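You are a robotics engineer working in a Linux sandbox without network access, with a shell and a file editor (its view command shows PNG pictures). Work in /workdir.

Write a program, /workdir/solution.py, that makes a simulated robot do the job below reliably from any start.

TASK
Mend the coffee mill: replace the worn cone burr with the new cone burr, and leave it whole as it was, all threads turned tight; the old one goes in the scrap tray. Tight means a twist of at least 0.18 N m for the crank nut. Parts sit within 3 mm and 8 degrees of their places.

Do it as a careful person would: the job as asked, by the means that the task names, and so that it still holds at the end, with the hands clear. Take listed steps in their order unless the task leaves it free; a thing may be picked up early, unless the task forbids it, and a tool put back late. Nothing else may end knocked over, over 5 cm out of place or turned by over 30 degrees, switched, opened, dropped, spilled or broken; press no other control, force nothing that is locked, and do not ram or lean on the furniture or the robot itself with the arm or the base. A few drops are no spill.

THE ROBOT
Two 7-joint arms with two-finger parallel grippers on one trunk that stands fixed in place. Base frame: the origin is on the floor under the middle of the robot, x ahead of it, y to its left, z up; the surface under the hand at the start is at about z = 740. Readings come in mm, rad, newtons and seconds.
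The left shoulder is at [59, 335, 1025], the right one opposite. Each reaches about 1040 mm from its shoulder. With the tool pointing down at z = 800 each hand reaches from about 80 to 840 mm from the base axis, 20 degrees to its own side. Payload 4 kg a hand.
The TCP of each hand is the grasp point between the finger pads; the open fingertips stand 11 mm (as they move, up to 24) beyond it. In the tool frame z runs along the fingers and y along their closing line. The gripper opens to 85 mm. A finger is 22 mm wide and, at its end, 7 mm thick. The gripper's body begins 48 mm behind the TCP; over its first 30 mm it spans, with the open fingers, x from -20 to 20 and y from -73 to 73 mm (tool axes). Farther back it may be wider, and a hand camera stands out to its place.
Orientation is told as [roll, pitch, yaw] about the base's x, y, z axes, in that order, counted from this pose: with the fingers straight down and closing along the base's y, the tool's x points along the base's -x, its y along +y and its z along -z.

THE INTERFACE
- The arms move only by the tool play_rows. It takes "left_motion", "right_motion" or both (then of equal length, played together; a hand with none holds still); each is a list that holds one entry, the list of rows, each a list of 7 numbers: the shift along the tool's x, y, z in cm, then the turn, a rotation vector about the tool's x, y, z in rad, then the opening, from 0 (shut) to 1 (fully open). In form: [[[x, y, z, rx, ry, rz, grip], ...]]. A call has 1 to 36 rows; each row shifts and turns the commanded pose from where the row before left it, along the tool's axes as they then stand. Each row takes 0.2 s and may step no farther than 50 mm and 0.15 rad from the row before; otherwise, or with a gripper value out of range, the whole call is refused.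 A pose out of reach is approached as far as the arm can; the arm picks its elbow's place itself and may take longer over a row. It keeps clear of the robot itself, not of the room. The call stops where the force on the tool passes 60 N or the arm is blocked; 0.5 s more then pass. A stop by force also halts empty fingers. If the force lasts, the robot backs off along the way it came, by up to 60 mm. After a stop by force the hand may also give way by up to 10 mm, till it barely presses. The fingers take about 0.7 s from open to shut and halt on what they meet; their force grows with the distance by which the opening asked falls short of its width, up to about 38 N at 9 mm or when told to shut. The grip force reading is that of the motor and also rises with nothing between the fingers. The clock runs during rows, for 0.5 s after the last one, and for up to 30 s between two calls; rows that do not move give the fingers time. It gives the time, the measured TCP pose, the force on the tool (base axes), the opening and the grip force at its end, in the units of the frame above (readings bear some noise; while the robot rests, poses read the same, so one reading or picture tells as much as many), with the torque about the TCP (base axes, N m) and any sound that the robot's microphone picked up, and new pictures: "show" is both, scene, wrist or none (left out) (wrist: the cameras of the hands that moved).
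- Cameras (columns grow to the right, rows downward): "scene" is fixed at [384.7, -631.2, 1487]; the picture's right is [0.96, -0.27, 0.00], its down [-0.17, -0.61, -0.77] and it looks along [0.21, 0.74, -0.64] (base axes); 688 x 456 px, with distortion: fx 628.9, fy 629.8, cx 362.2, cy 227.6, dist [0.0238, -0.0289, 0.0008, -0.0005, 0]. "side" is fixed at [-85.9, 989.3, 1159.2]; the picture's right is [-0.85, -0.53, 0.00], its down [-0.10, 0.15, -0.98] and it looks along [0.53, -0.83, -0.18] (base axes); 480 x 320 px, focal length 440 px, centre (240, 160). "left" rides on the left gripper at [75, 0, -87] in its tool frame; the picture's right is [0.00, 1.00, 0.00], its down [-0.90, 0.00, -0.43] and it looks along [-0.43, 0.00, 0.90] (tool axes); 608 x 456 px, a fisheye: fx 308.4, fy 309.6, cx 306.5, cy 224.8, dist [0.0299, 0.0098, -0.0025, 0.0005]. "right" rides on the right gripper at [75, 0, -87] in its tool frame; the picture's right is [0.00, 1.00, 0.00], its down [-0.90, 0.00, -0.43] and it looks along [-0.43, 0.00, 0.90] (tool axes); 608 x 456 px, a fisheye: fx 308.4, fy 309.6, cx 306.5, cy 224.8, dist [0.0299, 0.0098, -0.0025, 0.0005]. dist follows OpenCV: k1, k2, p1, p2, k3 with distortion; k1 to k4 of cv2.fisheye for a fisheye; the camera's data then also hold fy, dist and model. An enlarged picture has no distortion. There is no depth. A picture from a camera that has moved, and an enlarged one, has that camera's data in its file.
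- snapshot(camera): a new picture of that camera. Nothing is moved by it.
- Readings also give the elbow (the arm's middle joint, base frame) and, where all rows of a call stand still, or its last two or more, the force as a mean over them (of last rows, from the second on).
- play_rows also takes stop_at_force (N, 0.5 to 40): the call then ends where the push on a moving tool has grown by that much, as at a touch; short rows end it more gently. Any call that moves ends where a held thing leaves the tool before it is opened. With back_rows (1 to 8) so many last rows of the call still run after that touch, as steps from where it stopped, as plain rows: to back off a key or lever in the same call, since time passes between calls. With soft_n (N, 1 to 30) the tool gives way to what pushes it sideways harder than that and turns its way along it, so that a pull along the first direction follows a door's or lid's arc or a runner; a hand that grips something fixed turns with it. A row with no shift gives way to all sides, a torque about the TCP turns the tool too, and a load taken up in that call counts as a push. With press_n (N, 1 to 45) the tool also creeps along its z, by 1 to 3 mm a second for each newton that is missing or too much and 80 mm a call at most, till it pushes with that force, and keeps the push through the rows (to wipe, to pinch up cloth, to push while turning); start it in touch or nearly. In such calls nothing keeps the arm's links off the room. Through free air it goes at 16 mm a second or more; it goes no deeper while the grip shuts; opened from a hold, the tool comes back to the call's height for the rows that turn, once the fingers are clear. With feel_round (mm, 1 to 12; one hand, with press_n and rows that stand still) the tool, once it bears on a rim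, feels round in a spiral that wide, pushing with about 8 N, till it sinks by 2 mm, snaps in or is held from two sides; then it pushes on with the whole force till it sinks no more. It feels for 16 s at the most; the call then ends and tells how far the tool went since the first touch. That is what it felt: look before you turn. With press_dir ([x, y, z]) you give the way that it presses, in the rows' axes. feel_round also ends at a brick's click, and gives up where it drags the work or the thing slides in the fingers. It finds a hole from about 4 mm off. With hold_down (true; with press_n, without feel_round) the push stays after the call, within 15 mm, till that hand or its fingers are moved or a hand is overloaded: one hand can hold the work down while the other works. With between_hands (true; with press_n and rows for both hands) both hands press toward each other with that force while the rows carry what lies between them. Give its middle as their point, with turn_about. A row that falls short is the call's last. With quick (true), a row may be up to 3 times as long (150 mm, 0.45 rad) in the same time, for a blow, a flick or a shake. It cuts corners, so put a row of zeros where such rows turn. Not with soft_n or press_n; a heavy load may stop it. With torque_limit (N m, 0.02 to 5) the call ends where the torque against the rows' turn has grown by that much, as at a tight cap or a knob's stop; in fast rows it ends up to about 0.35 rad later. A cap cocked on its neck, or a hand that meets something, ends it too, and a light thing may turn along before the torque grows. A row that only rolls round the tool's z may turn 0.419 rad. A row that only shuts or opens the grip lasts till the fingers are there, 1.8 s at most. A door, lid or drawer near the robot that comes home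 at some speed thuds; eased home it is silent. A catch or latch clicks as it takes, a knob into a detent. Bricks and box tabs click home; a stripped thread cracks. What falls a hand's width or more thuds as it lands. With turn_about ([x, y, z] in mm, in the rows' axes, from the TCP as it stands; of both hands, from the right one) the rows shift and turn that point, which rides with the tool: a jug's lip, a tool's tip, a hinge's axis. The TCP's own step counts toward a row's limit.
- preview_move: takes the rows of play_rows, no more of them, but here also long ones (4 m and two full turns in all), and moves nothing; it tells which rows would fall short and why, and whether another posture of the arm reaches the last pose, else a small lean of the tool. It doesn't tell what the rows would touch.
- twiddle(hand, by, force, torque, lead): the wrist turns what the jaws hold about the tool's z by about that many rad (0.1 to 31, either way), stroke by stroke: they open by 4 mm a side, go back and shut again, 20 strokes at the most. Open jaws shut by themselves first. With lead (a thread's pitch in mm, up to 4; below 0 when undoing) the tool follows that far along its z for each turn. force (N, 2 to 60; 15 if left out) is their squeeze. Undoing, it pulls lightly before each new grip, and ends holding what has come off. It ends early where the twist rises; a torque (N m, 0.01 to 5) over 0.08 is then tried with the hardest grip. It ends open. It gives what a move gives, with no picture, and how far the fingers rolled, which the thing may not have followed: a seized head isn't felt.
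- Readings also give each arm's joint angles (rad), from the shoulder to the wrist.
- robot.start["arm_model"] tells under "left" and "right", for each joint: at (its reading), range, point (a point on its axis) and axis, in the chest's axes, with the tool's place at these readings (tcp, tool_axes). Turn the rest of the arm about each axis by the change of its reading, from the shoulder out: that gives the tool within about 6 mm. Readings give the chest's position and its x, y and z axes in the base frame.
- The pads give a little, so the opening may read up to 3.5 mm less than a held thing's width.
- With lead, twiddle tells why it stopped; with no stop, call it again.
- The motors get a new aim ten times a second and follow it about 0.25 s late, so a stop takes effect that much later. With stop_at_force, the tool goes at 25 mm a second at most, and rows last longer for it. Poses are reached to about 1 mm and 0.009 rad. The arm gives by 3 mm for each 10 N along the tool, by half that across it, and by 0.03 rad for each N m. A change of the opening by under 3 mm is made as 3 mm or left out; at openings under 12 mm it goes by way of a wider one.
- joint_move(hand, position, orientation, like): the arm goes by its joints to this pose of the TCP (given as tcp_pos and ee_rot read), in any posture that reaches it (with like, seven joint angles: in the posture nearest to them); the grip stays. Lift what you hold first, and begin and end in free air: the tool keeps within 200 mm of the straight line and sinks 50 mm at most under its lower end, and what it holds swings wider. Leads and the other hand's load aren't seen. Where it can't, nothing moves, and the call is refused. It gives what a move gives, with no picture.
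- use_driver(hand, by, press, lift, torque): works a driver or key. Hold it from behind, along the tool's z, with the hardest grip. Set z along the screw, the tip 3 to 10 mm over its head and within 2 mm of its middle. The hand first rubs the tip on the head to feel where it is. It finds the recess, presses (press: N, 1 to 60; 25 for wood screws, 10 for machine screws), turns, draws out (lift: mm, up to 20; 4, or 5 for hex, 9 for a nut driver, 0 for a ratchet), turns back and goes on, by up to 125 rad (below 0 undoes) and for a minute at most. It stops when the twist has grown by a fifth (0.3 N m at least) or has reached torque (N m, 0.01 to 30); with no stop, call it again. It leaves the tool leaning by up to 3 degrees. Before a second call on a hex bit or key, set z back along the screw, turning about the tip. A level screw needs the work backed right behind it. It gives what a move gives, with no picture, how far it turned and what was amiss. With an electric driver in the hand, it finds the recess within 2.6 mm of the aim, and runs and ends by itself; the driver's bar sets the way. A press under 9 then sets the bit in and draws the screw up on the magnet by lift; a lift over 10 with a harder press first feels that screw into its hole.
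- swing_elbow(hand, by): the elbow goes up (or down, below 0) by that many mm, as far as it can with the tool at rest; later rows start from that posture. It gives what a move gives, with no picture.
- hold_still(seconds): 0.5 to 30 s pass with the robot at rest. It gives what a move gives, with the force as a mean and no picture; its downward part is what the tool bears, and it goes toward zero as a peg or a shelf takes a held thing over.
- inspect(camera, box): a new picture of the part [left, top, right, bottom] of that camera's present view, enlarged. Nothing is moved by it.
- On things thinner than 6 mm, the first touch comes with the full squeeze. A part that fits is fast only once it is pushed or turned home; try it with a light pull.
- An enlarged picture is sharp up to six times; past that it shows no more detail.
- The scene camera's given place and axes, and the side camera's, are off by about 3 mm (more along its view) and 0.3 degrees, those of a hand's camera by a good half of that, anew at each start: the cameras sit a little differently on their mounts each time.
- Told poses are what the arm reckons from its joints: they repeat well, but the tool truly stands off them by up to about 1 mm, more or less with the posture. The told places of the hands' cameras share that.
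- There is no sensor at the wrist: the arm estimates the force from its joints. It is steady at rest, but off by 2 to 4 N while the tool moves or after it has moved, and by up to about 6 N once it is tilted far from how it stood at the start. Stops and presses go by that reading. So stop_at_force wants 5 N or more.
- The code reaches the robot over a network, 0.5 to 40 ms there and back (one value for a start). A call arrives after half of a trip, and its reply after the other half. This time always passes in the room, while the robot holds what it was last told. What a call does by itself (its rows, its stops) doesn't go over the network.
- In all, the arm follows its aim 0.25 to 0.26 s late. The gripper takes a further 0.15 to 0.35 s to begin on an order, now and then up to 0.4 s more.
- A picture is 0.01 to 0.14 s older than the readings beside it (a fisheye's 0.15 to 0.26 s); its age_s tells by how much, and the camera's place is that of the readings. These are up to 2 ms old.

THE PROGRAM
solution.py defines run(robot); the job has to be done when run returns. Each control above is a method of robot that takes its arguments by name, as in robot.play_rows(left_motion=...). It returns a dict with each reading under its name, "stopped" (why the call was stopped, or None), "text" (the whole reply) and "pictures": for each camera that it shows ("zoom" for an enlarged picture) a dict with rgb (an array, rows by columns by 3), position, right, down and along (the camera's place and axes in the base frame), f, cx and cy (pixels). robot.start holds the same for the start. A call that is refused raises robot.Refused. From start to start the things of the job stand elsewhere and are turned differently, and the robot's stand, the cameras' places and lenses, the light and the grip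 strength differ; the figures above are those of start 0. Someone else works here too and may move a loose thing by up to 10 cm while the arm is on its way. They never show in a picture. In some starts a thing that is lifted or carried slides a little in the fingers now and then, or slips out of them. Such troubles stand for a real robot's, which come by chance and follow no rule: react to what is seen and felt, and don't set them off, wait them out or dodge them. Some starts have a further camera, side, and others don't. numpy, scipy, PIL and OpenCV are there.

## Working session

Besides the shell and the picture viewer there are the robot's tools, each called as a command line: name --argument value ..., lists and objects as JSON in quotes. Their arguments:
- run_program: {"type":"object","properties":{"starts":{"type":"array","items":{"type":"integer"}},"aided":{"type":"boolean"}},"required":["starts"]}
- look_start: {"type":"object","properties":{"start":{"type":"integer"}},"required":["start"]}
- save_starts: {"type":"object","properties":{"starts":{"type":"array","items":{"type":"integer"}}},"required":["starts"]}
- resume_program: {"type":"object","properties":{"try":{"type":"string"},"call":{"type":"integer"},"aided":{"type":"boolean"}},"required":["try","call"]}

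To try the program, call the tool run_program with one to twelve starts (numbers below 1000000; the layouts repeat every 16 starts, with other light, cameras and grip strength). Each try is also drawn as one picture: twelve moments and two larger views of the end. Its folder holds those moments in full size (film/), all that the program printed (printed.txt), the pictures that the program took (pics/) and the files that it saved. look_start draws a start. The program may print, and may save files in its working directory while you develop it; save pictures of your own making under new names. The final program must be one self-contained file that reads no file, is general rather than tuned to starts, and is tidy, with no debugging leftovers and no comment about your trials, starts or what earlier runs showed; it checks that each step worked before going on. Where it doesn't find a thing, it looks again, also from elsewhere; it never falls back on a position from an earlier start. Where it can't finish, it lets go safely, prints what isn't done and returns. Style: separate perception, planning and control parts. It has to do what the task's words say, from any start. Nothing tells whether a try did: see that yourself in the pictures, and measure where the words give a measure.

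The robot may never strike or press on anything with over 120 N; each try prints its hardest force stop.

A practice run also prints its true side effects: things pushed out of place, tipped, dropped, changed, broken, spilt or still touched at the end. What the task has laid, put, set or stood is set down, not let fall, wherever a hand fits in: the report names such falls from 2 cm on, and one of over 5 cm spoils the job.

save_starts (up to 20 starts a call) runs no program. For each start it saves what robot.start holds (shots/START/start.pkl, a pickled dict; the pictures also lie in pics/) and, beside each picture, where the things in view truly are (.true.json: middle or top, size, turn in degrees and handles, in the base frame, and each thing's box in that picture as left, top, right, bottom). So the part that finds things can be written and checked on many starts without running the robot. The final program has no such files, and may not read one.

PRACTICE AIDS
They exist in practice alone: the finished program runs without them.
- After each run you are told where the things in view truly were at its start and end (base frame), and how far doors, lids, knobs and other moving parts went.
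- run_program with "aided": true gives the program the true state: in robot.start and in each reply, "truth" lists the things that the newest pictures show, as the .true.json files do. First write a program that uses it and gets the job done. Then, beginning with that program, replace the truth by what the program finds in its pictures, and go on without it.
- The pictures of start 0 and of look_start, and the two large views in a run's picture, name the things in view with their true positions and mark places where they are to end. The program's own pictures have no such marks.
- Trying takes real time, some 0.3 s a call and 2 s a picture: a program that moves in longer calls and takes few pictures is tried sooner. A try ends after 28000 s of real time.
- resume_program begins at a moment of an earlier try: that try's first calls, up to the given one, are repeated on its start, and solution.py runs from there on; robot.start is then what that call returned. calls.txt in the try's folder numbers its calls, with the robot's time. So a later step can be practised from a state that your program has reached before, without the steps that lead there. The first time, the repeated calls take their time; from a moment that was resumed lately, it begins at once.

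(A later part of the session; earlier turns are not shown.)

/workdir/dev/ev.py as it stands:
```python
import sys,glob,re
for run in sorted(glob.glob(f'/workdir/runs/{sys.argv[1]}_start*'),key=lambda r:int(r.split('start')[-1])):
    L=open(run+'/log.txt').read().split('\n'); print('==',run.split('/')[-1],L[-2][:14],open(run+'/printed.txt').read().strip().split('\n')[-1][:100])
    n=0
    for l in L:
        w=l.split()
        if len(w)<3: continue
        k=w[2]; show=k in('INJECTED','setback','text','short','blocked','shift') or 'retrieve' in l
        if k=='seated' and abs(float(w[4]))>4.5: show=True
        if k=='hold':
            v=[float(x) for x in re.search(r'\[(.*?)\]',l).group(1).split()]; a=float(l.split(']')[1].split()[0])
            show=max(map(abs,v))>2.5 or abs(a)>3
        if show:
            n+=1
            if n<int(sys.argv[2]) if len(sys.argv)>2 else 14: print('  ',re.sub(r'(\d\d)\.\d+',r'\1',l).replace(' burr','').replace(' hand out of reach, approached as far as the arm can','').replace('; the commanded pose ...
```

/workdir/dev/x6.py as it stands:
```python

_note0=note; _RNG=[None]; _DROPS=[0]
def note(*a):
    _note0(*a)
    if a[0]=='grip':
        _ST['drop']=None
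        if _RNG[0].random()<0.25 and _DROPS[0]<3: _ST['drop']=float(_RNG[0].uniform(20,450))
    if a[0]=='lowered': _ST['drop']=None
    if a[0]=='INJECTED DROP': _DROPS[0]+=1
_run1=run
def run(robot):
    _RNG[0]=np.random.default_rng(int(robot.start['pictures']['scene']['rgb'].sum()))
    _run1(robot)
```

```bash
cd /workdir; python3 dev/ev.py 041 16 | grep -v -E "feel_round|slipped" | sed 's/STEP //; s/setback //' | cut -c1-125; grep twiddle runs/041_start50/log.txt | tail -4 | cut -c1-330;  grep -E "hold crank \[" runs/041*/log.txt | awk -F: '{print $2}' | awk '$2+0<500' | cut -c1-90; ls runs/041_start50 | grep -v cam
```

```text
== 041_start39 293 948s end  The mill is mended.
   179 541s blocked [652 -7.18 853] [0.26 -0.42 6.82]  [-3.70 -1.00 7.00] 
== 041_start40 322 990s end  The mill is mended.
   92 386s hold crank [-0.85 0.01 -2.88] -0.27  <T 648 42 z913 y-94 t1>
   173 532s new cone the new cone is not between the fingers  <T 446 -40 z740 y-13 t0>
   179 546s new cone retrieve  <T 518 -97 z740 y-11 t0>
== 041_start41 298 982s end  The mill is mended.
   95 399s hold crank [0.56 0.00 -2.56] 0.48  <T 685 -22 z914 y-91 t0>
== 041_start42 301 975s end  The mill is mended.
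== 041_start43 300 966s end  The mill is mended.
   94 398s hold crank [1.40 0.00 -2.90] -1.17  <T 693 -125 z915 y-104 t1>
== 041_start44 313 987s end  The mill is mended.
   136 476s text stopped in row 21 (right hand): the held thing left the tool 
== 041_start45 310 971s end  The mill is mended.
== 041_start46 344 1038s end  The mill is mended.
   260 690s blocked [662 -91 919] [1.09 -2.25 3.48]  [-0.80 -5.00 3.70] 
   261 691s blocked [662 -91 919] [1.09 -2.25 3.28]  [-0.80 -6.70 3.90] 
   263 691s hold crank [-2.33 -0.02 9.00] -0.85  <T 665 -54 z885 y-83 t5>
   263 691s crank the crank did not go down to its seat  <T 665 -54 z885 y-83 t5>
   264 693s blocked [662 -92 937] [-1.36 3.30 0.51]  [-0.50 -0.20 -1.40] 
== 041_start47 343 1011s end  The mill is mended.
   227 618s hold hopper [-0.72 -0.28 -4.77] -2.58  <T 594 -121 z909 y-86 t1>
   238 639s crank the crank cannot be taken where it stands  <T 425 -254 z740 y-41 t0>
   242 644s crank retrieve  <T 425 -254 z740 y-41 t0>
   260 665s shift crank right [455 -279 777] [0.82 0.33 -0.00] False 789  <T 425 -254 z740 y-41 t0>
== 041_start48 304 976s end  The mill is mended.
== 041_start49 343 1068s end  The mill is mended.
   94 400s hold crank [1.07 -0.01 -2.71] -0.90  <T 644 -53 z914 y-145 t1>
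   226 645s hold hopper [-0.07 -0.44 0.04] 4.49  <T 613 -67 z916 y-140 t0>
   248 693s text stopped in row 6 (left hand): the held thing left the tool 
   254 703s crank retrieve  <T 441 -253 z740 y-150 t0>
== 041_start50 326 1033s end  The mill is mended.
   175 553s new cone the new cone is not where it was  <T 576 -139 z740 y121 t0>
   181 564s new cone retrieve  <T 576 -139 z740 y121 t0>
312 957s twiddle [641.10 39.40 922.30] 38.40 fingers rolled: 6.283 / strokes: 4 
314 991s twiddle [641.10 39.30 921.20] 38.40 fingers rolled: 6.283 / strokes: 4 
316 1004s twiddle [640.90 39.60 920.30] 38.40 fingers rolled: 0.192 / strokes: 2 / stopped: the twist at the wrist rose to the torque asked for 
318 1020s twiddle [641.30 39.10 920.90] 39.60 fingers rolled: 0.384 / strokes: 2 / stopped: the twist at the wrist rose to the torque asked for 
92 384s hold crank [0.60 0.00 -1.98] 0.26  <T 663 -46 z913 y-82 t1>
92 386s hold crank [-0.85 0.01 -2.88] -0.27  <T 648 42 z913 y-94 t1>
95 399s hold crank [0.56 0.00 -2.56] 0.48  <T 685 -22 z914 y-91 t0>
92 384s hold crank [0.01 0.00 -1.46] 0.82  <T 662 53 z914 y-81 t1>
94 398s hold crank [1.40 0.00 -2.90] -1.17  <T 693 -125 z915 y-104 t1>
95 401s hold crank [0.77 -0.00 -2.09] 0.16  <T 692 -115 z914 y-81 t0>
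89 381s hold crank [-0.38 -0.00 -2.47] -0.01  <T 665 13 z914 y-99 t1>
92 391s hold crank [0.73 0.00 -2.17] -0.57  <T 662 -53 z913 y-89 t0>
94 376s hold crank [0.88 0.00 -2.22] -0.87  <T 667 -139 z913 y-85 t1>
91 384s hold crank [-0.00 0.00 -2.33] -0.13  <T 690 -10 z914 y-72 t1>
94 400s hold crank [1.07 -0.01 -2.71] -0.90  <T 644 -53 z914 y-145 t1>
96 402s hold crank [0.25 0.00 -1.22] 0.13  <T 656 1 z914 y-69 t0>
calls.txt
film
film.png
log.txt
pics
printed.txt
solution.py
```

```bash
cd /workdir; cat src/[a-g]_*.py dev/spy.py dev/x6.py > solution.py; python3 -m py_compile solution.py; rm -rf runs/00* runs/01* runs/02[0-5]*; grep -E "setback|text" runs/041_start44/log.txt runs/041_start49/log.txt | grep -v feel_round | cut -c1-200; awk '$1>=132 && $1<=150' runs/041_start44/log.txt | cut -c1-150
```

```text
runs/041_start44/log.txt:136 476s text stopped in row 21 (right hand): the held thing left the tool; the commanded pose is now the measured one 
runs/041_start44/log.txt:136 476s setback ring burr a part slipped out of the fingers  <T 685 -74 z806 y-81 t0>
runs/041_start49/log.txt:248 693s text stopped in row 6 (left hand): the held thing left the tool; the commanded pose is now the measured one 
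runs/041_start49/log.txt:248 693s setback crank a part slipped out of the fingers  <T 420 -243 z740 y-160 t0>
132 462s shaft [684.52 -72.16 739.18] 0.97 1.00  <T 685 -74 z740 y-81 t0>
135 471s grip ring burr 55.20 32.70 [0.70 -0.58 0.96]  <T 685 -74 z806 y-81 t0>
136 476s text stopped in row 21 (right hand): the held thing left the tool; the commanded pose is now the measured one 
136 476s setback ring burr a part slipped out of the fingers  <T 685 -74 z806 y-81 t0>
140 480s mill [684.33 -71.58 740.03] 9.30 0.94 0.69  <T 685 -74 z740 y-81 t0>
140 480s STEP ring burr take_off  <T 685 -74 z806 y-78 t0>
145 488s mill [684.03 -71.82 740.20] 9.23 0.94 0.62  <T 685 -74 z740 y-81 t0>
147 490s shaft [684.41 -72.48 739.18] 0.97 1.00  <T 685 -74 z740 y-81 t0>
150 499s grip ring burr 54.90 32.30 [-0.50 -0.56 -0.54]  <T 685 -74 z806 y-78 t0>
```

run_program --starts '[34,35,36,37,51,52,53,54]' --aided true

```text
start 34: the program ran to its end; ended at 1248 s after 428 calls; force stops 0; side effects: none; picture: runs/042_start34/film.png
truly, at the start (base frame, mm): coffee mill middle [641.0, 39.0, 822.0], turned -69.0 degrees; cone burr middle [500.0, -150.0, 760.0], turned 129.0 degrees; ring burr middle [641.0, 39.0, 820.0], turned -69.0 degrees; mill hopper middle [641.0, 39.0, 855.0], turned -69.0 degrees; mill crank middle [656.0, 0.0, 903.0], turned -69.0 degrees; crank nut middle [641.0, 39.0, 903.0], turned -69.0 degrees; worn cone burr middle [641.0, 39.0, 826.0], turned -69.0 degrees; scrap tray top [485.0, -6.0, 744.0], turned 98.0 degrees; piston seal middle [531.0, -221.0, 744.0], turned -90.0 degrees; piston seal middle [531.0, -306.0, 744.0], turned -90.0 degrees; spacer ring middle [621.0, -221.0, 744.0], turned -90.0 degrees; piston collar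 middle [621.0, -306.0, 748.0], turned -90.0 degrees; piston middle [716.0, -221.0, 804.0], turned -90.0 degrees; valve needle middle [611.0, 231.0, 798.0], turned -90.0 degrees; cylinder liner middle [716.0, -311.0, 772.0], turned -90.0 degrees; spare group head middle [606.0, -486.0, 819.0], turned -90.0 degrees
truly, at the end (base frame, mm): coffee mill middle [641.0, 39.0, 822.0], turned -69.0 degrees; cone burr middle [641.0, 39.0, 826.0], turned 149.0 degrees; ring burr middle [640.0, 40.0, 820.0], turned -67.0 degrees; mill hopper middle [641.0, 40.0, 855.0], turned -68.0 degrees; mill crank middle [654.0, 0.0, 903.0], turned -73.0 degrees; crank nut middle [641.0, 39.0, 903.0], turned -101.0 degrees; worn cone burr middle [488.0, 0.0, 764.0], turned -79.0 degrees; scrap tray top [485.0, -6.0, 744.0], turned 98.0 degrees; scrap tray middle [485.0, -6.0, 750.0], turned 98.0 degrees; valve needle middle [611.0, 231.0, 798.0], turned -90.0 degrees; piston seal middle [531.0, -221.0, 744.0], turned -90.0 degrees; spare group head middle [606.0, -486.0, 819.0], turned -90.0 degrees; upper post middle [611.0, 278.0, 811.0], turned -90.0 degrees; spacer ring middle [621.0, -221.0, 744.0], turned -90.0 degrees; piston middle [716.0, -221.0, 804.0], turned -90.0 degrees; upper post middle [611.0, 324.0, 811.0], turned -90.0 degrees
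The mill is mended.

start 35: the program ran to its end; ended at 567 s after 195 calls; force stops 0; side effects: none; picture: runs/042_start35/film.png
truly, at the start (base frame, mm): coffee mill middle [674.0, 25.0, 822.0], turned -48.0 degrees; cone burr middle [606.0, 173.0, 760.0], turned 102.0 degrees; ring burr middle [674.0, 25.0, 820.0], turned -48.0 degrees; mill hopper middle [674.0, 25.0, 855.0], turned -48.0 degrees; mill crank middle [702.0, -6.0, 903.0], turned -48.0 degrees; crank nut middle [674.0, 25.0, 903.0], turned -48.0 degrees; worn cone burr middle [674.0, 25.0, 826.0], turned -48.0 degrees; scrap tray top [441.0, 35.0, 744.0], turned -90.0 degrees; piston seal middle [531.0, -206.0, 744.0], turned -90.0 degrees; piston seal middle [531.0, -121.0, 744.0], turned -90.0 degrees; piston collar middle [621.0, -206.0, 748.0], turned -90.0 degrees; spacer ring middle [621.0, -121.0, 744.0], turned -90.0 degrees; scrap tray middle [441.0, 35.0, 750.0], turned -90.0 degrees; valve needle middle [611.0, 331.0, 798.0], turned -90.0 degrees; spare group head middle [606.0, -386.0, 819.0], turned -90.0 degrees; upper post middle [611.0, 378.0, 811.0], turned -90.0 degrees
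truly, at the end (base frame, mm): coffee mill middle [674.0, 25.0, 822.0], turned -48.0 degrees; cone burr middle [606.0, 173.0, 760.0], turned 102.0 degrees; ring burr middle [517.0, 187.0, 754.0], turned -9.0 degrees; mill hopper middle [435.0, -280.0, 769.0], turned -78.0 degrees; mill crank middle [411.0, -125.0, 759.0], turned -21.0 degrees; crank nut middle [542.0, 103.0, 749.0], turned -38.0 degrees; worn cone burr middle [560.0, -44.0, 760.0], turned -96.0 degrees; scrap tray top [441.0, 35.0, 744.0], turned -90.0 degrees; scrap tray middle [441.0, 35.0, 750.0], turned -90.0 degrees; piston seal middle [531.0, -121.0, 744.0], turned -90.0 degrees; spacer ring middle [621.0, -121.0, 744.0], turned -90.0 degrees; piston seal middle [531.0, -206.0, 744.0], turned -90.0 degrees; piston middle [716.0, -121.0, 804.0], turned -90.0 degrees; piston collar middle [621.0, -206.0, 748.0], turned -90.0 degrees; spare group head middle [606.0, -386.0, 819.0], turned -90.0 degrees; cylinder liner middle [716.0, -211.0, 772.0], turned -90.0 degrees
Gave up: a pose was not reached
Could not withdraw the hand: a pose was not reached
Not done: the new cone burr is not fitted properly; the ring burr is not fitted properly; the hopper is not fitted properly; the crank is not fitted properly; the crank nut is not fitted properly; the worn cone burr is not in the scrap tray

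start 36: the program ran to its end; ended at 1060 s after 482 calls; force stops 0; side effects: none; picture: runs/042_start36/film.png
truly, at the start (base frame, mm): coffee mill middle [658.0, -40.0, 822.0], turned -102.0 degrees; cone burr middle [467.0, -61.0, 760.0], turned -69.0 degrees; ring burr middle [658.0, -40.0, 820.0], turned -102.0 degrees; mill hopper middle [658.0, -40.0, 855.0], turned -102.0 degrees; mill crank middle [650.0, -81.0, 903.0], turned -102.0 degrees; crank nut middle [658.0, -40.0, 903.0], turned -102.0 degrees; worn cone burr middle [658.0, -40.0, 826.0], turned -102.0 degrees; scrap tray top [497.0, 48.0, 744.0], turned 1.0 degrees; valve needle middle [611.0, 281.0, 798.0], turned -90.0 degrees; scrap tray middle [497.0, 48.0, 750.0], turned 1.0 degrees; upper post middle [611.0, 328.0, 811.0], turned -90.0 degrees; tower shelf middle [421.0, 374.0, 760.0], turned -90.0 degrees; dome nut middle [341.0, 334.0, 749.0], turned -90.0 degrees; upper post middle [611.0, 374.0, 811.0], turned -90.0 degrees; tower shelf middle [511.0, 374.0, 760.0], turned -90.0 degrees; shelf rest middle [466.0, 374.0, 747.0], turned -90.0 degrees
truly, at the end (base frame, mm): coffee mill middle [658.0, -40.0, 822.0], turned -102.0 degrees; cone burr middle [467.0, -61.0, 760.0], turned -69.0 degrees; ring burr middle [658.0, -40.0, 820.0], turned -102.0 degrees; mill hopper middle [658.0, -40.0, 855.0], turned -102.0 degrees; mill crank middle [598.0, -181.0, 748.0], turned 112.0 degrees; crank nut middle [410.0, -112.0, 749.0], turned 69.0 degrees; worn cone burr middle [658.0, -40.0, 826.0], turned -102.0 degrees; scrap tray top [497.0, 48.0, 744.0], turned 1.0 degrees; scrap tray middle [497.0, 48.0, 750.0], turned 1.0 degrees; piston seal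 middle [531.0, -171.0, 744.0], turned -90.0 degrees; lower post middle [611.0, 466.0, 818.0], turned -90.0 degrees; lower post middle [611.0, 420.0, 818.0], turned -90.0 degrees; spacer ring middle [621.0, -171.0, 744.0], turned -90.0 degrees; tower shelf middle [421.0, 374.0, 760.0], turned -90.0 degrees; dome nut middle [341.0, 414.0, 749.0], turned -90.0 degrees; upper post middle [611.0, 374.0, 811.0], turned -90.0 degrees
Gave up: something is in the way of the crank
Not done: the new cone burr is not fitted properly; the crank is not fitted properly; the crank nut is not fitted properly; the worn cone burr is not in the scrap tray

start 37: the program ran to its end; ended at 1056 s after 450 calls; force stops 0; side effects: none; picture: runs/042_start37/film.png
truly, at the start (base frame, mm): coffee mill middle [669.0, 15.0, 822.0], turned -52.0 degrees; cone burr middle [520.0, -127.0, 760.0], turned 49.0 degrees; ring burr middle [669.0, 15.0, 820.0], turned -52.0 degrees; mill hopper middle [669.0, 15.0, 855.0], turned -52.0 degrees; mill crank middle [695.0, -18.0, 903.0], turned -52.0 degrees; crank nut middle [669.0, 15.0, 903.0], turned -52.0 degrees; worn cone burr middle [669.0, 15.0, 826.0], turned -52.0 degrees; scrap tray top [496.0, -8.0, 744.0], turned 1.0 degrees; piston seal middle [531.0, -221.0, 744.0], turned -90.0 degrees; valve needle middle [611.0, 231.0, 798.0], turned -90.0 degrees; piston seal middle [531.0, -306.0, 744.0], turned -90.0 degrees; scrap tray middle [496.0, -8.0, 750.0], turned 1.0 degrees; upper post middle [611.0, 278.0, 811.0], turned -90.0 degrees; tower shelf middle [421.0, 324.0, 760.0], turned -90.0 degrees; spacer ring middle [621.0, -221.0, 744.0], turned -90.0 degrees; upper post middle [611.0, 324.0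, 811.0], turned -90.0 degrees
truly, at the end (base frame, mm): coffee mill middle [669.0, 15.0, 822.0], turned -52.0 degrees; cone burr middle [480.0, -187.0, 760.0], turned 53.0 degrees; ring burr middle [669.0, 16.0, 820.0], turned -52.0 degrees; mill hopper middle [580.0, -29.0, 777.0], turned 2.0 degrees; mill crank middle [351.0, 68.0, 759.0], turned -21.0 degrees; crank nut middle [555.0, 91.0, 749.0], turned -90.0 degrees; worn cone burr middle [669.0, 16.0, 826.0], turned -52.0 degrees; scrap tray top [494.0, -7.0, 744.0], turned 0.0 degrees; scrap tray middle [494.0, -7.0, 750.0], turned 0.0 degrees; valve needle middle [611.0, 231.0, 798.0], turned -90.0 degrees; piston seal middle [531.0, -221.0, 744.0], turned -90.0 degrees; spare group head middle [606.0, -486.0, 819.0], turned -90.0 degrees; upper post middle [611.0, 278.0, 811.0], turned -90.0 degrees; spacer ring middle [621.0, -221.0, 744.0], turned -90.0 degrees; piston middle [716.0, -221.0, 804.0], turned -90.0 degrees; upper post middle [611.0, 324.0, 811.0], turned -90.0 degrees
Gave up: something is in the way of the hopper
Not done: the new cone burr is not fitted properly; the hopper is not fitted properly; the crank is not fitted properly; the crank nut is not fitted properly; the worn cone burr is not in the scrap tray

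start 51: the program ran to its end; ended at 1046 s after 354 calls; force stops 0; side effects: none; picture: runs/042_start51/film.png
truly, at the start (base frame, mm): coffee mill middle [674.0, 25.0, 822.0], turned -48.0 degrees; cone burr middle [606.0, 173.0, 760.0], turned 102.0 degrees; ring burr middle [674.0, 25.0, 820.0], turned -48.0 degrees; mill hopper middle [674.0, 25.0, 855.0], turned -48.0 degrees; mill crank middle [702.0, -6.0, 903.0], turned -48.0 degrees; crank nut middle [674.0, 25.0, 903.0], turned -48.0 degrees; worn cone burr middle [674.0, 25.0, 826.0], turned -48.0 degrees; scrap tray top [441.0, 35.0, 744.0], turned -90.0 degrees; piston seal middle [531.0, -206.0, 744.0], turned -90.0 degrees; piston seal middle [531.0, -121.0, 744.0], turned -90.0 degrees; valve needle middle [611.0, 331.0, 798.0], turned -90.0 degrees; scrap tray middle [441.0, 35.0, 750.0], turned -90.0 degrees; piston collar middle [621.0, -206.0, 748.0], turned -90.0 degrees; spacer ring middle [621.0, -121.0, 744.0], turned -90.0 degrees; upper post middle [611.0, 378.0, 811.0], turned -90.0 degrees; spare group head middle [606.0, -386.0, 819.0], turned -90.0 degrees
truly, at the end (base frame, mm): coffee mill middle [674.0, 24.0, 822.0], turned -48.0 degrees; cone burr middle [674.0, 24.0, 826.0], turned 86.0 degrees; ring burr middle [674.0, 24.0, 820.0], turned -44.0 degrees; mill hopper middle [674.0, 24.0, 855.0], turned -48.0 degrees; mill crank middle [700.0, -8.0, 903.0], turned -52.0 degrees; crank nut middle [674.0, 24.0, 903.0], turned -114.0 degrees; worn cone burr middle [444.0, 36.0, 764.0], turned -38.0 degrees; scrap tray top [441.0, 35.0, 744.0], turned -90.0 degrees; scrap tray middle [441.0, 35.0, 750.0], turned -90.0 degrees; piston seal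 middle [531.0, -121.0, 744.0], turned -90.0 degrees; spacer ring middle [621.0, -121.0, 744.0], turned -90.0 degrees; piston seal middle [531.0, -206.0, 744.0], turned -90.0 degrees; piston middle [716.0, -121.0, 804.0], turned -90.0 degrees; piston collar middle [621.0, -206.0, 748.0], turned -90.0 degrees; spare group head middle [606.0, -386.0, 819.0], turned -90.0 degrees; cylinder liner middle [716.0, -211.0, 772.0], turned -90.0 degrees
The mill is mended.

start 52: the program ran to its end; ended at 1438 s after 543 calls; force stops 0; side effects: cm crank was dropped, not set down; cm ring was dropped, not set down; picture: runs/042_start52/film.png
truly, at the start (base frame, mm): coffee mill middle [658.0, -40.0, 822.0], turned -102.0 degrees; cone burr middle [467.0, -61.0, 760.0], turned -69.0 degrees; ring burr middle [658.0, -40.0, 820.0], turned -102.0 degrees; mill hopper middle [658.0, -40.0, 855.0], turned -102.0 degrees; mill crank middle [650.0, -81.0, 903.0], turned -102.0 degrees; crank nut middle [658.0, -40.0, 903.0], turned -102.0 degrees; worn cone burr middle [658.0, -40.0, 826.0], turned -102.0 degrees; scrap tray top [497.0, 48.0, 744.0], turned 1.0 degrees; piston seal middle [531.0, -256.0, 744.0], turned -90.0 degrees; piston seal middle [531.0, -171.0, 744.0], turned -90.0 degrees; piston collar middle [621.0, -256.0, 748.0], turned -90.0 degrees; scrap tray middle [497.0, 48.0, 750.0], turned 1.0 degrees; valve needle middle [611.0, 281.0, 798.0], turned -90.0 degrees; spacer ring middle [621.0, -171.0, 744.0], turned -90.0 degrees; spare group head middle [606.0, -436.0, 819.0], turned -90.0 degrees; cylinder liner middle [716.0, -261.0, 772.0], turned -90.0 degrees
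truly, at the end (base frame, mm): coffee mill middle [658.0, -40.0, 822.0], turned -102.0 degrees; cone burr middle [659.0, -39.0, 826.0], turned -44.0 degrees; ring burr middle [659.0, -39.0, 820.0], turned 105.0 degrees; mill hopper middle [659.0, -39.0, 855.0], turned -103.0 degrees; mill crank middle [647.0, -80.0, 903.0], turned -106.0 degrees; crank nut middle [658.0, -40.0, 903.0], turned 51.0 degrees; worn cone burr middle [499.0, 48.0, 764.0], turned -86.0 degrees; scrap tray top [497.0, 48.0, 744.0], turned 1.0 degrees; scrap tray middle [497.0, 48.0, 750.0], turned 1.0 degrees; piston seal middle [531.0, -171.0, 744.0], turned -90.0 degrees; lower post middle [611.0, 466.0, 818.0], turned -90.0 degrees; lower post middle [611.0, 420.0, 818.0], turned -90.0 degrees; spacer ring middle [621.0, -171.0, 744.0], turned -90.0 degrees; tower shelf middle [421.0, 374.0, 760.0], turned -90.0 degrees; dome nut middle [341.0, 414.0, 749.0], turned -90.0 degrees; upper post middle [611.0, 374.0, 811.0], turned -90.0 degrees
The mill is mended.

start 53: the program ran to its end; ended at 924 s after 399 calls; force stops 0; side effects: cm worn was dropped, not set down; picture: runs/042_start53/film.png
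truly, at the start (base frame, mm): coffee mill middle [669.0, 15.0, 822.0], turned -52.0 degrees; cone burr middle [520.0, -127.0, 760.0], turned 49.0 degrees; ring burr middle [669.0, 15.0, 820.0], turned -52.0 degrees; mill hopper middle [669.0, 15.0, 855.0], turned -52.0 degrees; mill crank middle [695.0, -18.0, 903.0], turned -52.0 degrees; crank nut middle [669.0, 15.0, 903.0], turned -52.0 degrees; worn cone burr middle [669.0, 15.0, 826.0], turned -52.0 degrees; scrap tray top [496.0, -8.0, 744.0], turned 1.0 degrees; piston seal middle [531.0, -221.0, 744.0], turned -90.0 degrees; valve needle middle [611.0, 231.0, 798.0], turned -90.0 degrees; piston seal middle [531.0, -306.0, 744.0], turned -90.0 degrees; upper post middle [611.0, 278.0, 811.0], turned -90.0 degrees; tower shelf middle [421.0, 324.0, 760.0], turned -90.0 degrees; scrap tray middle [496.0, -8.0, 750.0], turned 1.0 degrees; dome nut middle [341.0, 284.0, 749.0], turned -90.0 degrees; upper post middle [611.0, 324.0, 811.0], turned -90.0 degrees
truly, at the end (base frame, mm): coffee mill middle [669.0, 15.0, 822.0], turned -52.0 degrees; cone burr middle [668.0, 15.0, 826.0], turned 70.0 degrees; ring burr middle [669.0, 15.0, 820.0], turned -45.0 degrees; mill hopper middle [669.0, 15.0, 855.0], turned -53.0 degrees; mill crank middle [526.0, -25.0, 751.0], turned -107.0 degrees; crank nut middle [422.0, -122.0, 749.0], turned -75.0 degrees; worn cone burr middle [501.0, -13.0, 764.0], turned -54.0 degrees; scrap tray top [496.0, -8.0, 744.0], turned 0.0 degrees; scrap tray middle [496.0, -8.0, 750.0], turned 0.0 degrees; valve needle middle [611.0, 231.0, 798.0], turned -90.0 degrees; piston seal middle [531.0, -221.0, 744.0], turned -90.0 degrees; spare group head middle [606.0, -486.0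, 819.0], turned -90.0 degrees; upper post middle [611.0, 278.0, 811.0], turned -90.0 degrees; spacer ring middle [621.0, -221.0, 744.0], turned -90.0 degrees; piston middle [716.0, -221.0, 804.0], turned -90.0 degrees; upper post middle [611.0, 324.0, 811.0], turned -90.0 degrees
Not done: the crank is not fitted properly; the crank nut is not fitted properly

start 54: the program ran to its end; ended at 1092 s after 370 calls; force stops 0; side effects: none; picture: runs/042_start54/film.png
truly, at the start (base frame, mm): coffee mill middle [676.0, 17.0, 822.0], turned -86.0 degrees; cone burr middle [444.0, -36.0, 760.0], turned -92.0 degrees; ring burr middle [676.0, 17.0, 820.0], turned -86.0 degrees; mill hopper middle [676.0, 17.0, 855.0], turned -86.0 degrees; mill crank middle [679.0, -25.0, 903.0], turned -86.0 degrees; crank nut middle [676.0, 17.0, 903.0], turned -86.0 degrees; worn cone burr middle [676.0, 17.0, 826.0], turned -86.0 degrees; scrap tray top [516.0, 54.0, 744.0], turned -90.0 degrees; valve needle middle [611.0, 231.0, 798.0], turned -90.0 degrees; upper post middle [611.0, 278.0, 811.0], turned -90.0 degrees; upper post middle [611.0, 324.0, 811.0], turned -90.0 degrees; lower post middle [611.0, 370.0, 818.0], turned -90.0 degrees; tower shelf middle [511.0, 324.0, 760.0], turned -90.0 degrees; tower shelf middle [421.0, 324.0, 760.0], turned -90.0 degrees; shelf rest middle [466.0, 324.0, 747.0], turned -90.0 degrees; lower post middle [611.0, 416.0, 818.0], turned -90.0 degrees
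truly, at the end (base frame, mm): coffee mill middle [676.0, 17.0, 822.0], turned -86.0 degrees; cone burr middle [676.0, 17.0, 826.0], turned -76.0 degrees; ring burr middle [676.0, 17.0, 820.0], turned -60.0 degrees; mill hopper middle [676.0, 17.0, 855.0], turned -85.0 degrees; mill crank middle [676.0, -24.0, 903.0], turned -90.0 degrees; crank nut middle [676.0, 17.0, 903.0], turned -104.0 degrees; worn cone burr middle [519.0, 57.0, 764.0], turned -87.0 degrees; scrap tray top [516.0, 54.0, 744.0], turned -90.0 degrees; scrap tray middle [516.0, 54.0, 750.0], turned -90.0 degrees; valve needle middle [611.0, 231.0, 798.0], turned -90.0 degrees; piston seal middle [531.0, -221.0, 744.0], turned -90.0 degrees; spare group head middle [606.0, -486.0, 819.0], turned -90.0 degrees; upper post middle [611.0, 278.0, 811.0], turned -90.0 degrees; spacer ring middle [621.0, -221.0, 744.0], turned -90.0 degrees; piston middle [716.0, -221.0, 804.0], turned -90.0 degrees; upper post middle [611.0, 324.0, 811.0], turned -90.0 degrees
The mill is mended.
```

```bash
cd /workdir; python3 dev/ev.py 042 40 | grep -E "==|INJ|shift|short" | awk '/==/{n=0} n++<9' | sed 's/STEP //; s/setback //' | cut -c1-135; tail -22 runs/042_start35/log.txt | cut -c1-220
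```

```text
== 042_start34 425 1248s end  The mill is mended.
   160 526s INJECTED DROP [636 40 908] 
   274 744s INJECTED DROP [374 45 938] 
   303 803s shift crank right [369 137 768] [1.92 1.00 -0.00] True 1043  <T 324 143 z734 y22 t77>
   312 829s INJECTED DROP [408 -138 974] 
   339 887s shift crank right [442 -76 776] [0.81 -0.30 -0.00] False 5.66  <T 416 -46 z740 y-43 t0>
== 042_start35 193 567s end  Not done: the new cone burr is not fitted properly; the ring burr is not fitted properly; the hopper
   158 506s INJECTED DROP [498 37 967] 
   176 524s shift worn cone left [585 31 868] [-0.17 0.66 -0.00] True 14  <T 591 31 z813 y-67 t2>
   186 544s INJECTED DROP [549 -36 785] 
== 042_start36 481 1060s end  Not done: the new cone burr is not fitted properly; the crank is not fitted properly; the crank nut 
   98 449s INJECTED DROP [521 -71 951] 
   128 489s shift crank right [585 -158 777] [0.39 -0.30 -0.00] False 1887  <T 602 -191 z716 y114 t164>
   169 553s shift crank right [583 -156 777] [0.39 -0.30 -0.00] False 1749  <T 602 -190 z716 y114 t164>
   208 614s shift crank right [583 -156 777] [0.39 -0.30 -0.00] False 1729  <T 601 -190 z716 y114 t164>
   252 683s shift crank right [580 -155 776] [0.39 0.66 -0.00] False 1754  <T 601 -189 z716 y114 t164>
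   291 742s shift crank right [589 -149 777] [0.39 0.33 -0.00] False 1779  <T 601 -188 z716 y112 t164>
   330 801s shift crank right [586 -149 774] [0.39 0.00 -0.00] False 1677  <T 601 -187 z716 y112 t164>
   370 862s shift crank right [583 -151 777] [0.39 -0.30 -0.00] False 1610  <T 601 -186 z716 y112 t164>
== 042_start37 448 1056s end  Not done: the new cone burr is not fitted properly; the hopper is not fitted properly; the crank is 
   116 435s INJECTED DROP [540 -62 983] 
   137 464s shift hopper left [530 -113 809] [-1.71 1.00 -0.00] True 108  <T 529 -123 z740 y-88 t180>
   146 488s INJECTED DROP [521 -107 975] 
   167 517s shift hopper right [580 -25 807] [1.52 1.00 0.00] True 896  <T 580 -29 z732 y2 t16>
   203 588s shift hopper left [581 -16 806] [-1.57 0.00 0.00] False 930  <T 580 -29 z731 y2 t16>
   235 640s shift hopper right [580 -25 807] [1.57 1.00 -0.00] True 924  <T 580 -29 z731 y2 t16>
   270 710s shift hopper left [580 -15 806] [-1.57 0.00 0.00] False 930  <T 580 -29 z731 y2 t16>
   301 762s shift hopper right [580 -25 807] [1.57 1.00 -0.00] True 924  <T 580 -29 z731 y2 t16>
== 042_start51 353 1046s end  The mill is mended.
   86 354s shift crank nut left [643 247 764] [1.03 1.00 -0.00] False 2198  <T 651 259 z740 y-29 t0>
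   96 383s INJECTED DROP [516 161 840] 
== 042_start52 540 1438s end  The mill is mended.
   97 423s INJECTED DROP [390 -28 824] 
   119 460s shift crank right [349 56 770] [1.78 -0.00 -0.00] False 86  <T 312 39 z734 y11 t77>
   151 524s shift crank right [340 -92 772] [0.82 -0.60 0.00] True 1.40  <T 302 -75 z734 y-46 t77>
   263 734s INJECTED DROP [610 -63 949] 
   278 752s shift ring right [610 -61 848] [0.43 0.66 -0.00] True 0.11  <T 613 -60 z814 y-8 t0>
   302 805s INJECTED DROP [610 -63 949] 
   321 827s shift ring right [567 -62 780] [-0.17 -0.30 0.00] False 987  <T 565 -62 z737 y79 t90>
   351 881s shift ring right [345 -60 781] [0.81 -0.60 -0.00] True 0.26  <T 340 -65 z738 y135 t90>
== 042_start53 397 924s end  Not done: the crank is not fitted properly; the crank nut is not fitted properly
   160 514s INJECTED DROP [492 -4.10 841] 
   258 709s INJECTED DROP [659 -56 964] 
== 042_start54 368 1092s end  The mill is mended.
   69 347s INJECTED DROP [558 -72 974] 
   215 608s INJECTED DROP [600 -133 949] 
   236 634s shift ring left [626 -152 773] [-0.77 0.66 -0.00] True 733  <T 628 -155 z740 y-89 t0>
162 514s STEP worn cone burr retrieve  <T 591 31 z813 y-67 t2>
164 516s mill [674.22 24.93 739.40] 42.48 0.91 0.88  <T 674 25 z740 y-48 t0>
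165 516s recognise worn cone burr [671.98 -25.93 814.28] [669.15 -12.33 814.28] 248.66 103.71 0.27 1.22  <T 591 31 z813 y-67 t2>
166 516s recognise worn cone burr [623.36 27.17 814.28] [591.06 30.57 814.28] 0.00 0.00 0.74 1.80  <T 591 31 z813 y-67 t2>
167 516s recognise worn cone burr [725.08 22.70 814.28] [752.28 42.53 814.28] 24.06 103.71 0.30 0.92  <T 591 31 z813 y-67 t2>
168 516s recognise worn cone burr [676.46 75.80 814.28] [705.36 95.63 814.28] 236.63 103.71 0.32 0.92  <T 591 31 z813 y-67 t2>
171 521s recognise worn cone burr [610.00 -520.00 739.28] [617.37 -543.80 739.28] 0.00 0.00 0.42 1.59  <T 591 31 z813 y-67 t2>
172 521s recognise worn cone burr [68.00 342.00 739.28] [92.93 314.23 739.28] 76.20 103.71 0.10 1.13  <T 591 31 z813 y-67 t2>
173 521s recognise worn cone burr [638.00 -456.00 739.28] [610.23 -442.97 739.28] 24.06 103.71 0.61 1.98  <T 591 31 z813 y-67 t2>
174 521s recognise worn cone burr [624.00 -396.00 739.28] [605.87 -409.03 739.28] 172.46 103.71 0.41 1.84  <T 591 31 z813 y-67 t2>
174 521s cover worn cone burr [0.00 0.04 0.00 0.00]  <T 591 31 z813 y-67 t2>
176 524s shift worn cone burr left [585.09 31.60 868.02] [-0.17 0.66 -0.00] True 14.94  <T 591 31 z813 y-67 t2>
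181 536s grip worn cone burr 15.60 33.50 [-1.49 -0.00 -0.32]  <T 591 31 z813 y-67 t2>
183 540s parking worn cone burr [554.00 -40.00 739.28] -0.60 0.00 145.47  <T 591 31 z813 y-67 t2>
186 544s INJECTED DROP [549.70 -36.90 785.90] 
186 550s setback worn cone burr a part slipped out of the fingers  <T 591 31 z813 y-67 t2>
188 558s blocked [549.70 -36.90 939.28] [-0.40 0.60 -5.38]  [1.40 1.10 -0.70] 
189 560s blocked [549.46 -36.54 974.28] [-0.16 0.74 -5.48]  [0.90 1.30 1.00] 
190 561s blocked [549.46 -36.54 974.28] [0.14 -0.36 -5.88]  [1.00 1.80 1.30] 
192 565s blocked [480.00 0.00 1059.28] [0.80 -0.40 -4.88]  [1.80 1.70 -0.30] 
193 567s blocked [480.00 0.00 1059.28] [0.80 -0.40 -4.98]  [1.80 1.60 -0.40] 
193 567s end 
```

```bash
cd /workdir; grep -E "INJ|STEP|setback|lowered (ring|crank) |lowered ring|hold (ring|crank \[)|grip (ring|crank [0-9])|parking (ring|crank \[)" runs/042_start52/log.txt | sed -E 's/([0-9]{2})\.[0-9]+/\1/g; s/ burr//' | cut -c1-110 | sed -n '3,75p'
```

```text
79 394s STEP crank take_off  <T 649 -82 z871 y-102 t9>
91 414s grip crank 25 37 [0.43 2.41 1.15]  <T 649 -82 z871 y-102 t9>
95 418s hold crank [0.97 0.01 -1.59] -0.42  <T 649 -80 z915 y-102 t1>
95 418s parking crank [350 -16 739] 1.40 0.00 283  <T 649 -80 z915 y-102 t1>
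97 423s INJECTED DROP [390 -28 824] 
97 426s setback crank a part slipped out of the fingers  <T 649 -80 z915 y-102 t1>
103 439s STEP crank retrieve  <T 312 39 z734 y11 t77>
125 480s grip crank 25 36 [0.21 0.13 -1.28]  <T 312 39 z734 y11 t77>
127 485s parking crank [302 -76 739] 0.80 -1.34 58  <T 312 39 z734 y11 t77>
130 495s lowered crank -0.10 [-1.60 0.80 1.20]  <T 312 39 z734 y11 t77>
133 498s STEP crank retrieve  <T 312 39 z734 y11 t77>
157 542s grip crank 25 36 [-0.02 -0.30 -1.68]  <T 302 -75 z734 y-46 t77>
159 546s parking crank [338 20 739] 1.40 -0.00 285  <T 302 -75 z734 y-46 t77>
162 557s lowered crank 4.79 [-3.10 1.90 3.70]  <T 302 -75 z734 y-46 t77>
163 558s lowered crank 4.89 [-3.50 2.00 2.40]  <T 302 -75 z734 y-46 t77>
168 562s STEP hopper take_off  <T 658 -40 z826 y-102 t0>
189 598s STEP ring take_off  <T 658 -40 z806 y-102 t0>
200 618s grip ring 55 36 [-0.72 -0.11 0.30]  <T 658 -40 z806 y-102 t0>
202 624s hold ring [0.05 -0.30 0.10] 0.00  <T 659 -40 z913 y-102 t0>
202 624s parking ring [446 -196 739] 1.20 0.00 336  <T 659 -40 z913 y-102 t0>
205 633s lowered ring 0.10 [-2.10 0.70 -1.20]  <T 659 -40 z913 y-102 t0>
208 635s STEP worn cone take_off  <T 658 -40 z806 y-102 t0>
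232 679s STEP new cone put_on  <T 467 -61 z740 y-69 t0>
253 716s STEP ring put_on  <T 446 -195 z740 y-59 t0>
261 732s grip ring 54 37 [0.52 -0.79 -0.70]  <T 446 -195 z740 y-59 t0>
263 734s INJECTED DROP [610 -63 949] 
263 739s setback ring a part slipped out of the fingers  <T 446 -195 z740 y-59 t0>
268 745s STEP ring retrieve  <T 613 -60 z814 y-8 t0>
283 766s grip ring 55 37 [-1.04 -0.16 0.40]  <T 613 -60 z814 y-8 t0>
285 770s parking ring [506 -64 739] 0.60 0.00 154  <T 613 -60 z814 y-8 t0>
288 780s lowered ring 0.91 [-1.20 1.40 -0.70]  <T 613 -60 z814 y-8 t0>
291 782s STEP ring put_on  <T 506 -63 z740 y1 t0>
300 802s grip ring 55 36 [0.28 0.01 0.20]  <T 506 -63 z740 y1 t0>
302 805s INJECTED DROP [610 -63 949] 
302 808s setback ring a part slipped out of the fingers  <T 506 -63 z740 y1 t0>
307 814s STEP ring retrieve  <T 565 -62 z737 y79 t90>
328 844s grip ring 55 36 [-0.48 1.57 2.53]  <T 565 -62 z737 y79 t90>
330 849s parking ring [338 -64 739] 0.80 1.57 114  <T 565 -62 z737 y79 t90>
333 859s lowered ring 0.21 [-0.20 0.00 -2.70]  <T 565 -62 z737 y79 t90>
335 861s STEP ring retrieve  <T 565 -62 z737 y79 t90>
357 899s grip ring 56 36 [0.48 0.38 -1.24]  <T 340 -65 z738 y135 t90>
359 904s parking ring [506 -76 739] 0.00 0.00 200  <T 340 -65 z738 y135 t90>
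362 916s lowered ring 0.71 [-0.80 0.30 -0.90]  <T 340 -65 z738 y135 t90>
365 918s STEP ring retrieve  <T 506 -76 z740 y174 t180>
389 957s grip ring 56 37 [0.49 1.62 1.16]  <T 506 -76 z740 y174 t180>
391 961s parking ring [434 -196 739] 1.20 1.54 333  <T 506 -76 z740 y174 t180>
394 973s lowered ring -0.41 [-3.20 3.00 -0.40]  <T 506 -76 z740 y174 t180>
396 975s STEP ring retrieve  <T 506 -76 z740 y174 t180>
418 1013s grip ring 54 36 [0.04 0.61 -0.24]  <T 431 -195 z736 y159 t90>
420 1018s parking ring [506 -76 739] 0.00 0.00 201  <T 431 -195 z736 y159 t90>
423 1032s lowered ring 0.45 [-1.20 2.60 -1.90]  <T 431 -195 z736 y159 t90>
426 1034s STEP ring put_on  <T 507 -76 z740 y80 t0>
437 1060s grip ring 54 37 [0.69 -0.10 0.20]  <T 507 -76 z740 y80 t0>
441 1065s hold ring [-0.40 -0.20 0.32] 0.00  <T 613 -62 z916 y105 t0>
444 1075s lowered ring 0.32 [-2.30 1.10 -2.10]  <T 613 -62 z916 y105 t0>
448 1083s STEP hopper put_on  <T 615 141 z740 y-84 t0>
473 1123s STEP crank put_on  <T 338 20 z740 y-7 t0>
482 1140s grip crank 25 37 [0.52 0.15 -0.67]  <T 338 20 z740 y-7 t0>
487 1148s hold crank [1.08 0.01 0.75] 0.65  <T 626 -77 z928 y-97 t0>
490 1153s lowered crank 0.65 [0.10 -0.50 3.40]  <T 626 -77 z928 y-97 t0>
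492 1153s hold crank [-0.46 0.00 0.15] -0.04  <T 652 -81 z883 y-98 t0>
498 1162s STEP crank nut put_on  <T 411 -111 z740 y79 t0>
517 1192s lowered crank nut 0.95 [0.50 0.20 1.90]  <T 631 -53 z927 y73 t0>
```

```bash
cd /workdir; ls; ls src dev old; wc -l src/*.py; cat dev/build.sh; cat dev/spy.py
```

```text
__pycache__
dev
old
pics
runs
shots
solution.py
src
start0
dev:
build.sh
collect.py
e1.py
e10.py
e2.py
e3.py
e4.py
e5.py
e6.py
e7.py
e8.py
e9.py
ed.py
ev.py
geo.py
joints.py
lay.py
lg.sh
lib.py
lib0.py
lib1.py
m1.png
m2.png
m3.png
mont.py
overview.py
pv.py
q.py
q2.py
q3.py
reach.py
scene0.png
scene1.png
scene2.png
scene3.png
show.py
spy.py
t1.py
t10.py
t11.py
t12.py
t13.py
t14.py
t2.py
t3.py
t4.py
t5.py
t6.py
t7.py
t8.py
t9.py
tr.py
vis1.py
x1.py
x2.py
x3.py
x4.py
x5.py
x6.py
xlib.py

old:
solution_026.py
src_026
src_031
src_037
src_041
src_v1

src:
a_geometry.py
b_edges.py
c_parts.py
d_perception.py
e_planning.py
f_control.py
g_job.py
   55 src/a_geometry.py
  180 src/b_edges.py
  126 src/c_parts.py
  153 src/d_perception.py
  154 src/e_planning.py
  182 src/f_control.py
  708 src/g_job.py
 1558 total
cd /workdir; cat src/[a-g]_*.py dev/spy.py > solution.py; python3 -m py_compile solution.py

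import pickle as _pk, sys as _sys
_LOG=open('log.txt','w'); _ST={'n':0,'t':0,'T':{},'last':{}}
_NAMES={'crank':'mill crank','hopper':'mill hopper','new cone burr':'cone burr'}
def extra(r):
    return ' / '.join(l for l in r['text'].split('\n') if not l.startswith(('left_','right_','chest','t:')) and 'joints allow' not in l)[:330]
def _f(a):
    if isinstance(a,(np.ndarray,list)): return '['+' '.join(f'{x:.2f}' for x in a)+']'
    return f'{a:.2f}' if isinstance(a,(float,np.floating)) else str(a)
def _tr(n):
    t=_ST['T'].get(_NAMES.get(n,n))
    return '' if not t or 'centre' not in t else f" <T {t['centre'][0]:.0f} {t['centre'][1]:.0f} z{t['foot_top_z'][0]:.0f} y{t['yaw']:.0f} t{t.get('tilt')}>"
def note(*a):
    n='coffee mill' if a[0] in('shaft','mill','rim') else (a[1] if len(a)>1 and isinstance(a[1],str) else None)
    print(_ST['n'],f"{_ST['t']:.0f}s",*map(_f,a),_tr(n) if n else '',file=_LOG,flush=True)
class _Spy:
    def __init__(s,r): s._r=r; s.start=r.start; s.Refused=r.Refused; _ST['T']={t['name']:t for t in r.start.get('truth') or []}
    def __getattr__(s,name):
        f=getattr(s._r,name)
        def g(**k):
            _ST['n']+=1
            key=next((q for q in k if q.endswith('_motion')),None)
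            if name=='play_rows' and _ST.get('drop') is not None and k[key][0][0][6]==0:
                rows=[list(q) for q in k[key][0]]; path=np.cumsum([np.linalg.norm(q[:3])*10 for q in rows])
                if path[-1]>_ST['drop']:
                    i=max(int(np.searchsorted(path,_ST['drop']))-1,0); _ST['drop']=None; rows=rows[:i+4]
                    for q in rows[i:]: q[6]=min(1.0,_ST['last'][key[:-6]+'opening']/85+0.2)
                    f(**dict(k,**{key:[rows]})); r=f(**{key:[[[0.0]*7]]}); r['stopped']='the held thing left the tool'; note('INJECTED DROP',r[key[:-6]+'tcp_pos'])
                else: _ST['drop']-=path[-1]; r=f(**k)
            else: r=f(**k)
            _ST['t']=r.get('t',_ST['t'])
            if r.get('pictures'):
                _ST['T']={t['name']:t for t in r.get('truth') or []}
                for c,p in r['pictures'].items(): _pk.dump(dict({k:v for k,v in p.items() if k!='rgb'},truth=r.get('truth'),read=_ST['last']),open(f"cam{_ST['n']:03d}.pkl",'wb'))
            elif 'left_tcp_pos' in r:
                _ST['last']={k:v for k,v in r.items() if k not in('pictures','text','truth')}
                e=extra(r)
                if name=='play_rows' and e and any(w in e.lower() for w in('sound','heard','thud','left the','slip','slid')): note('text',e)
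            return r
        return g
_run=run
def run(robot):
    try: _run(_Spy(robot))
    finally: note('end')
```

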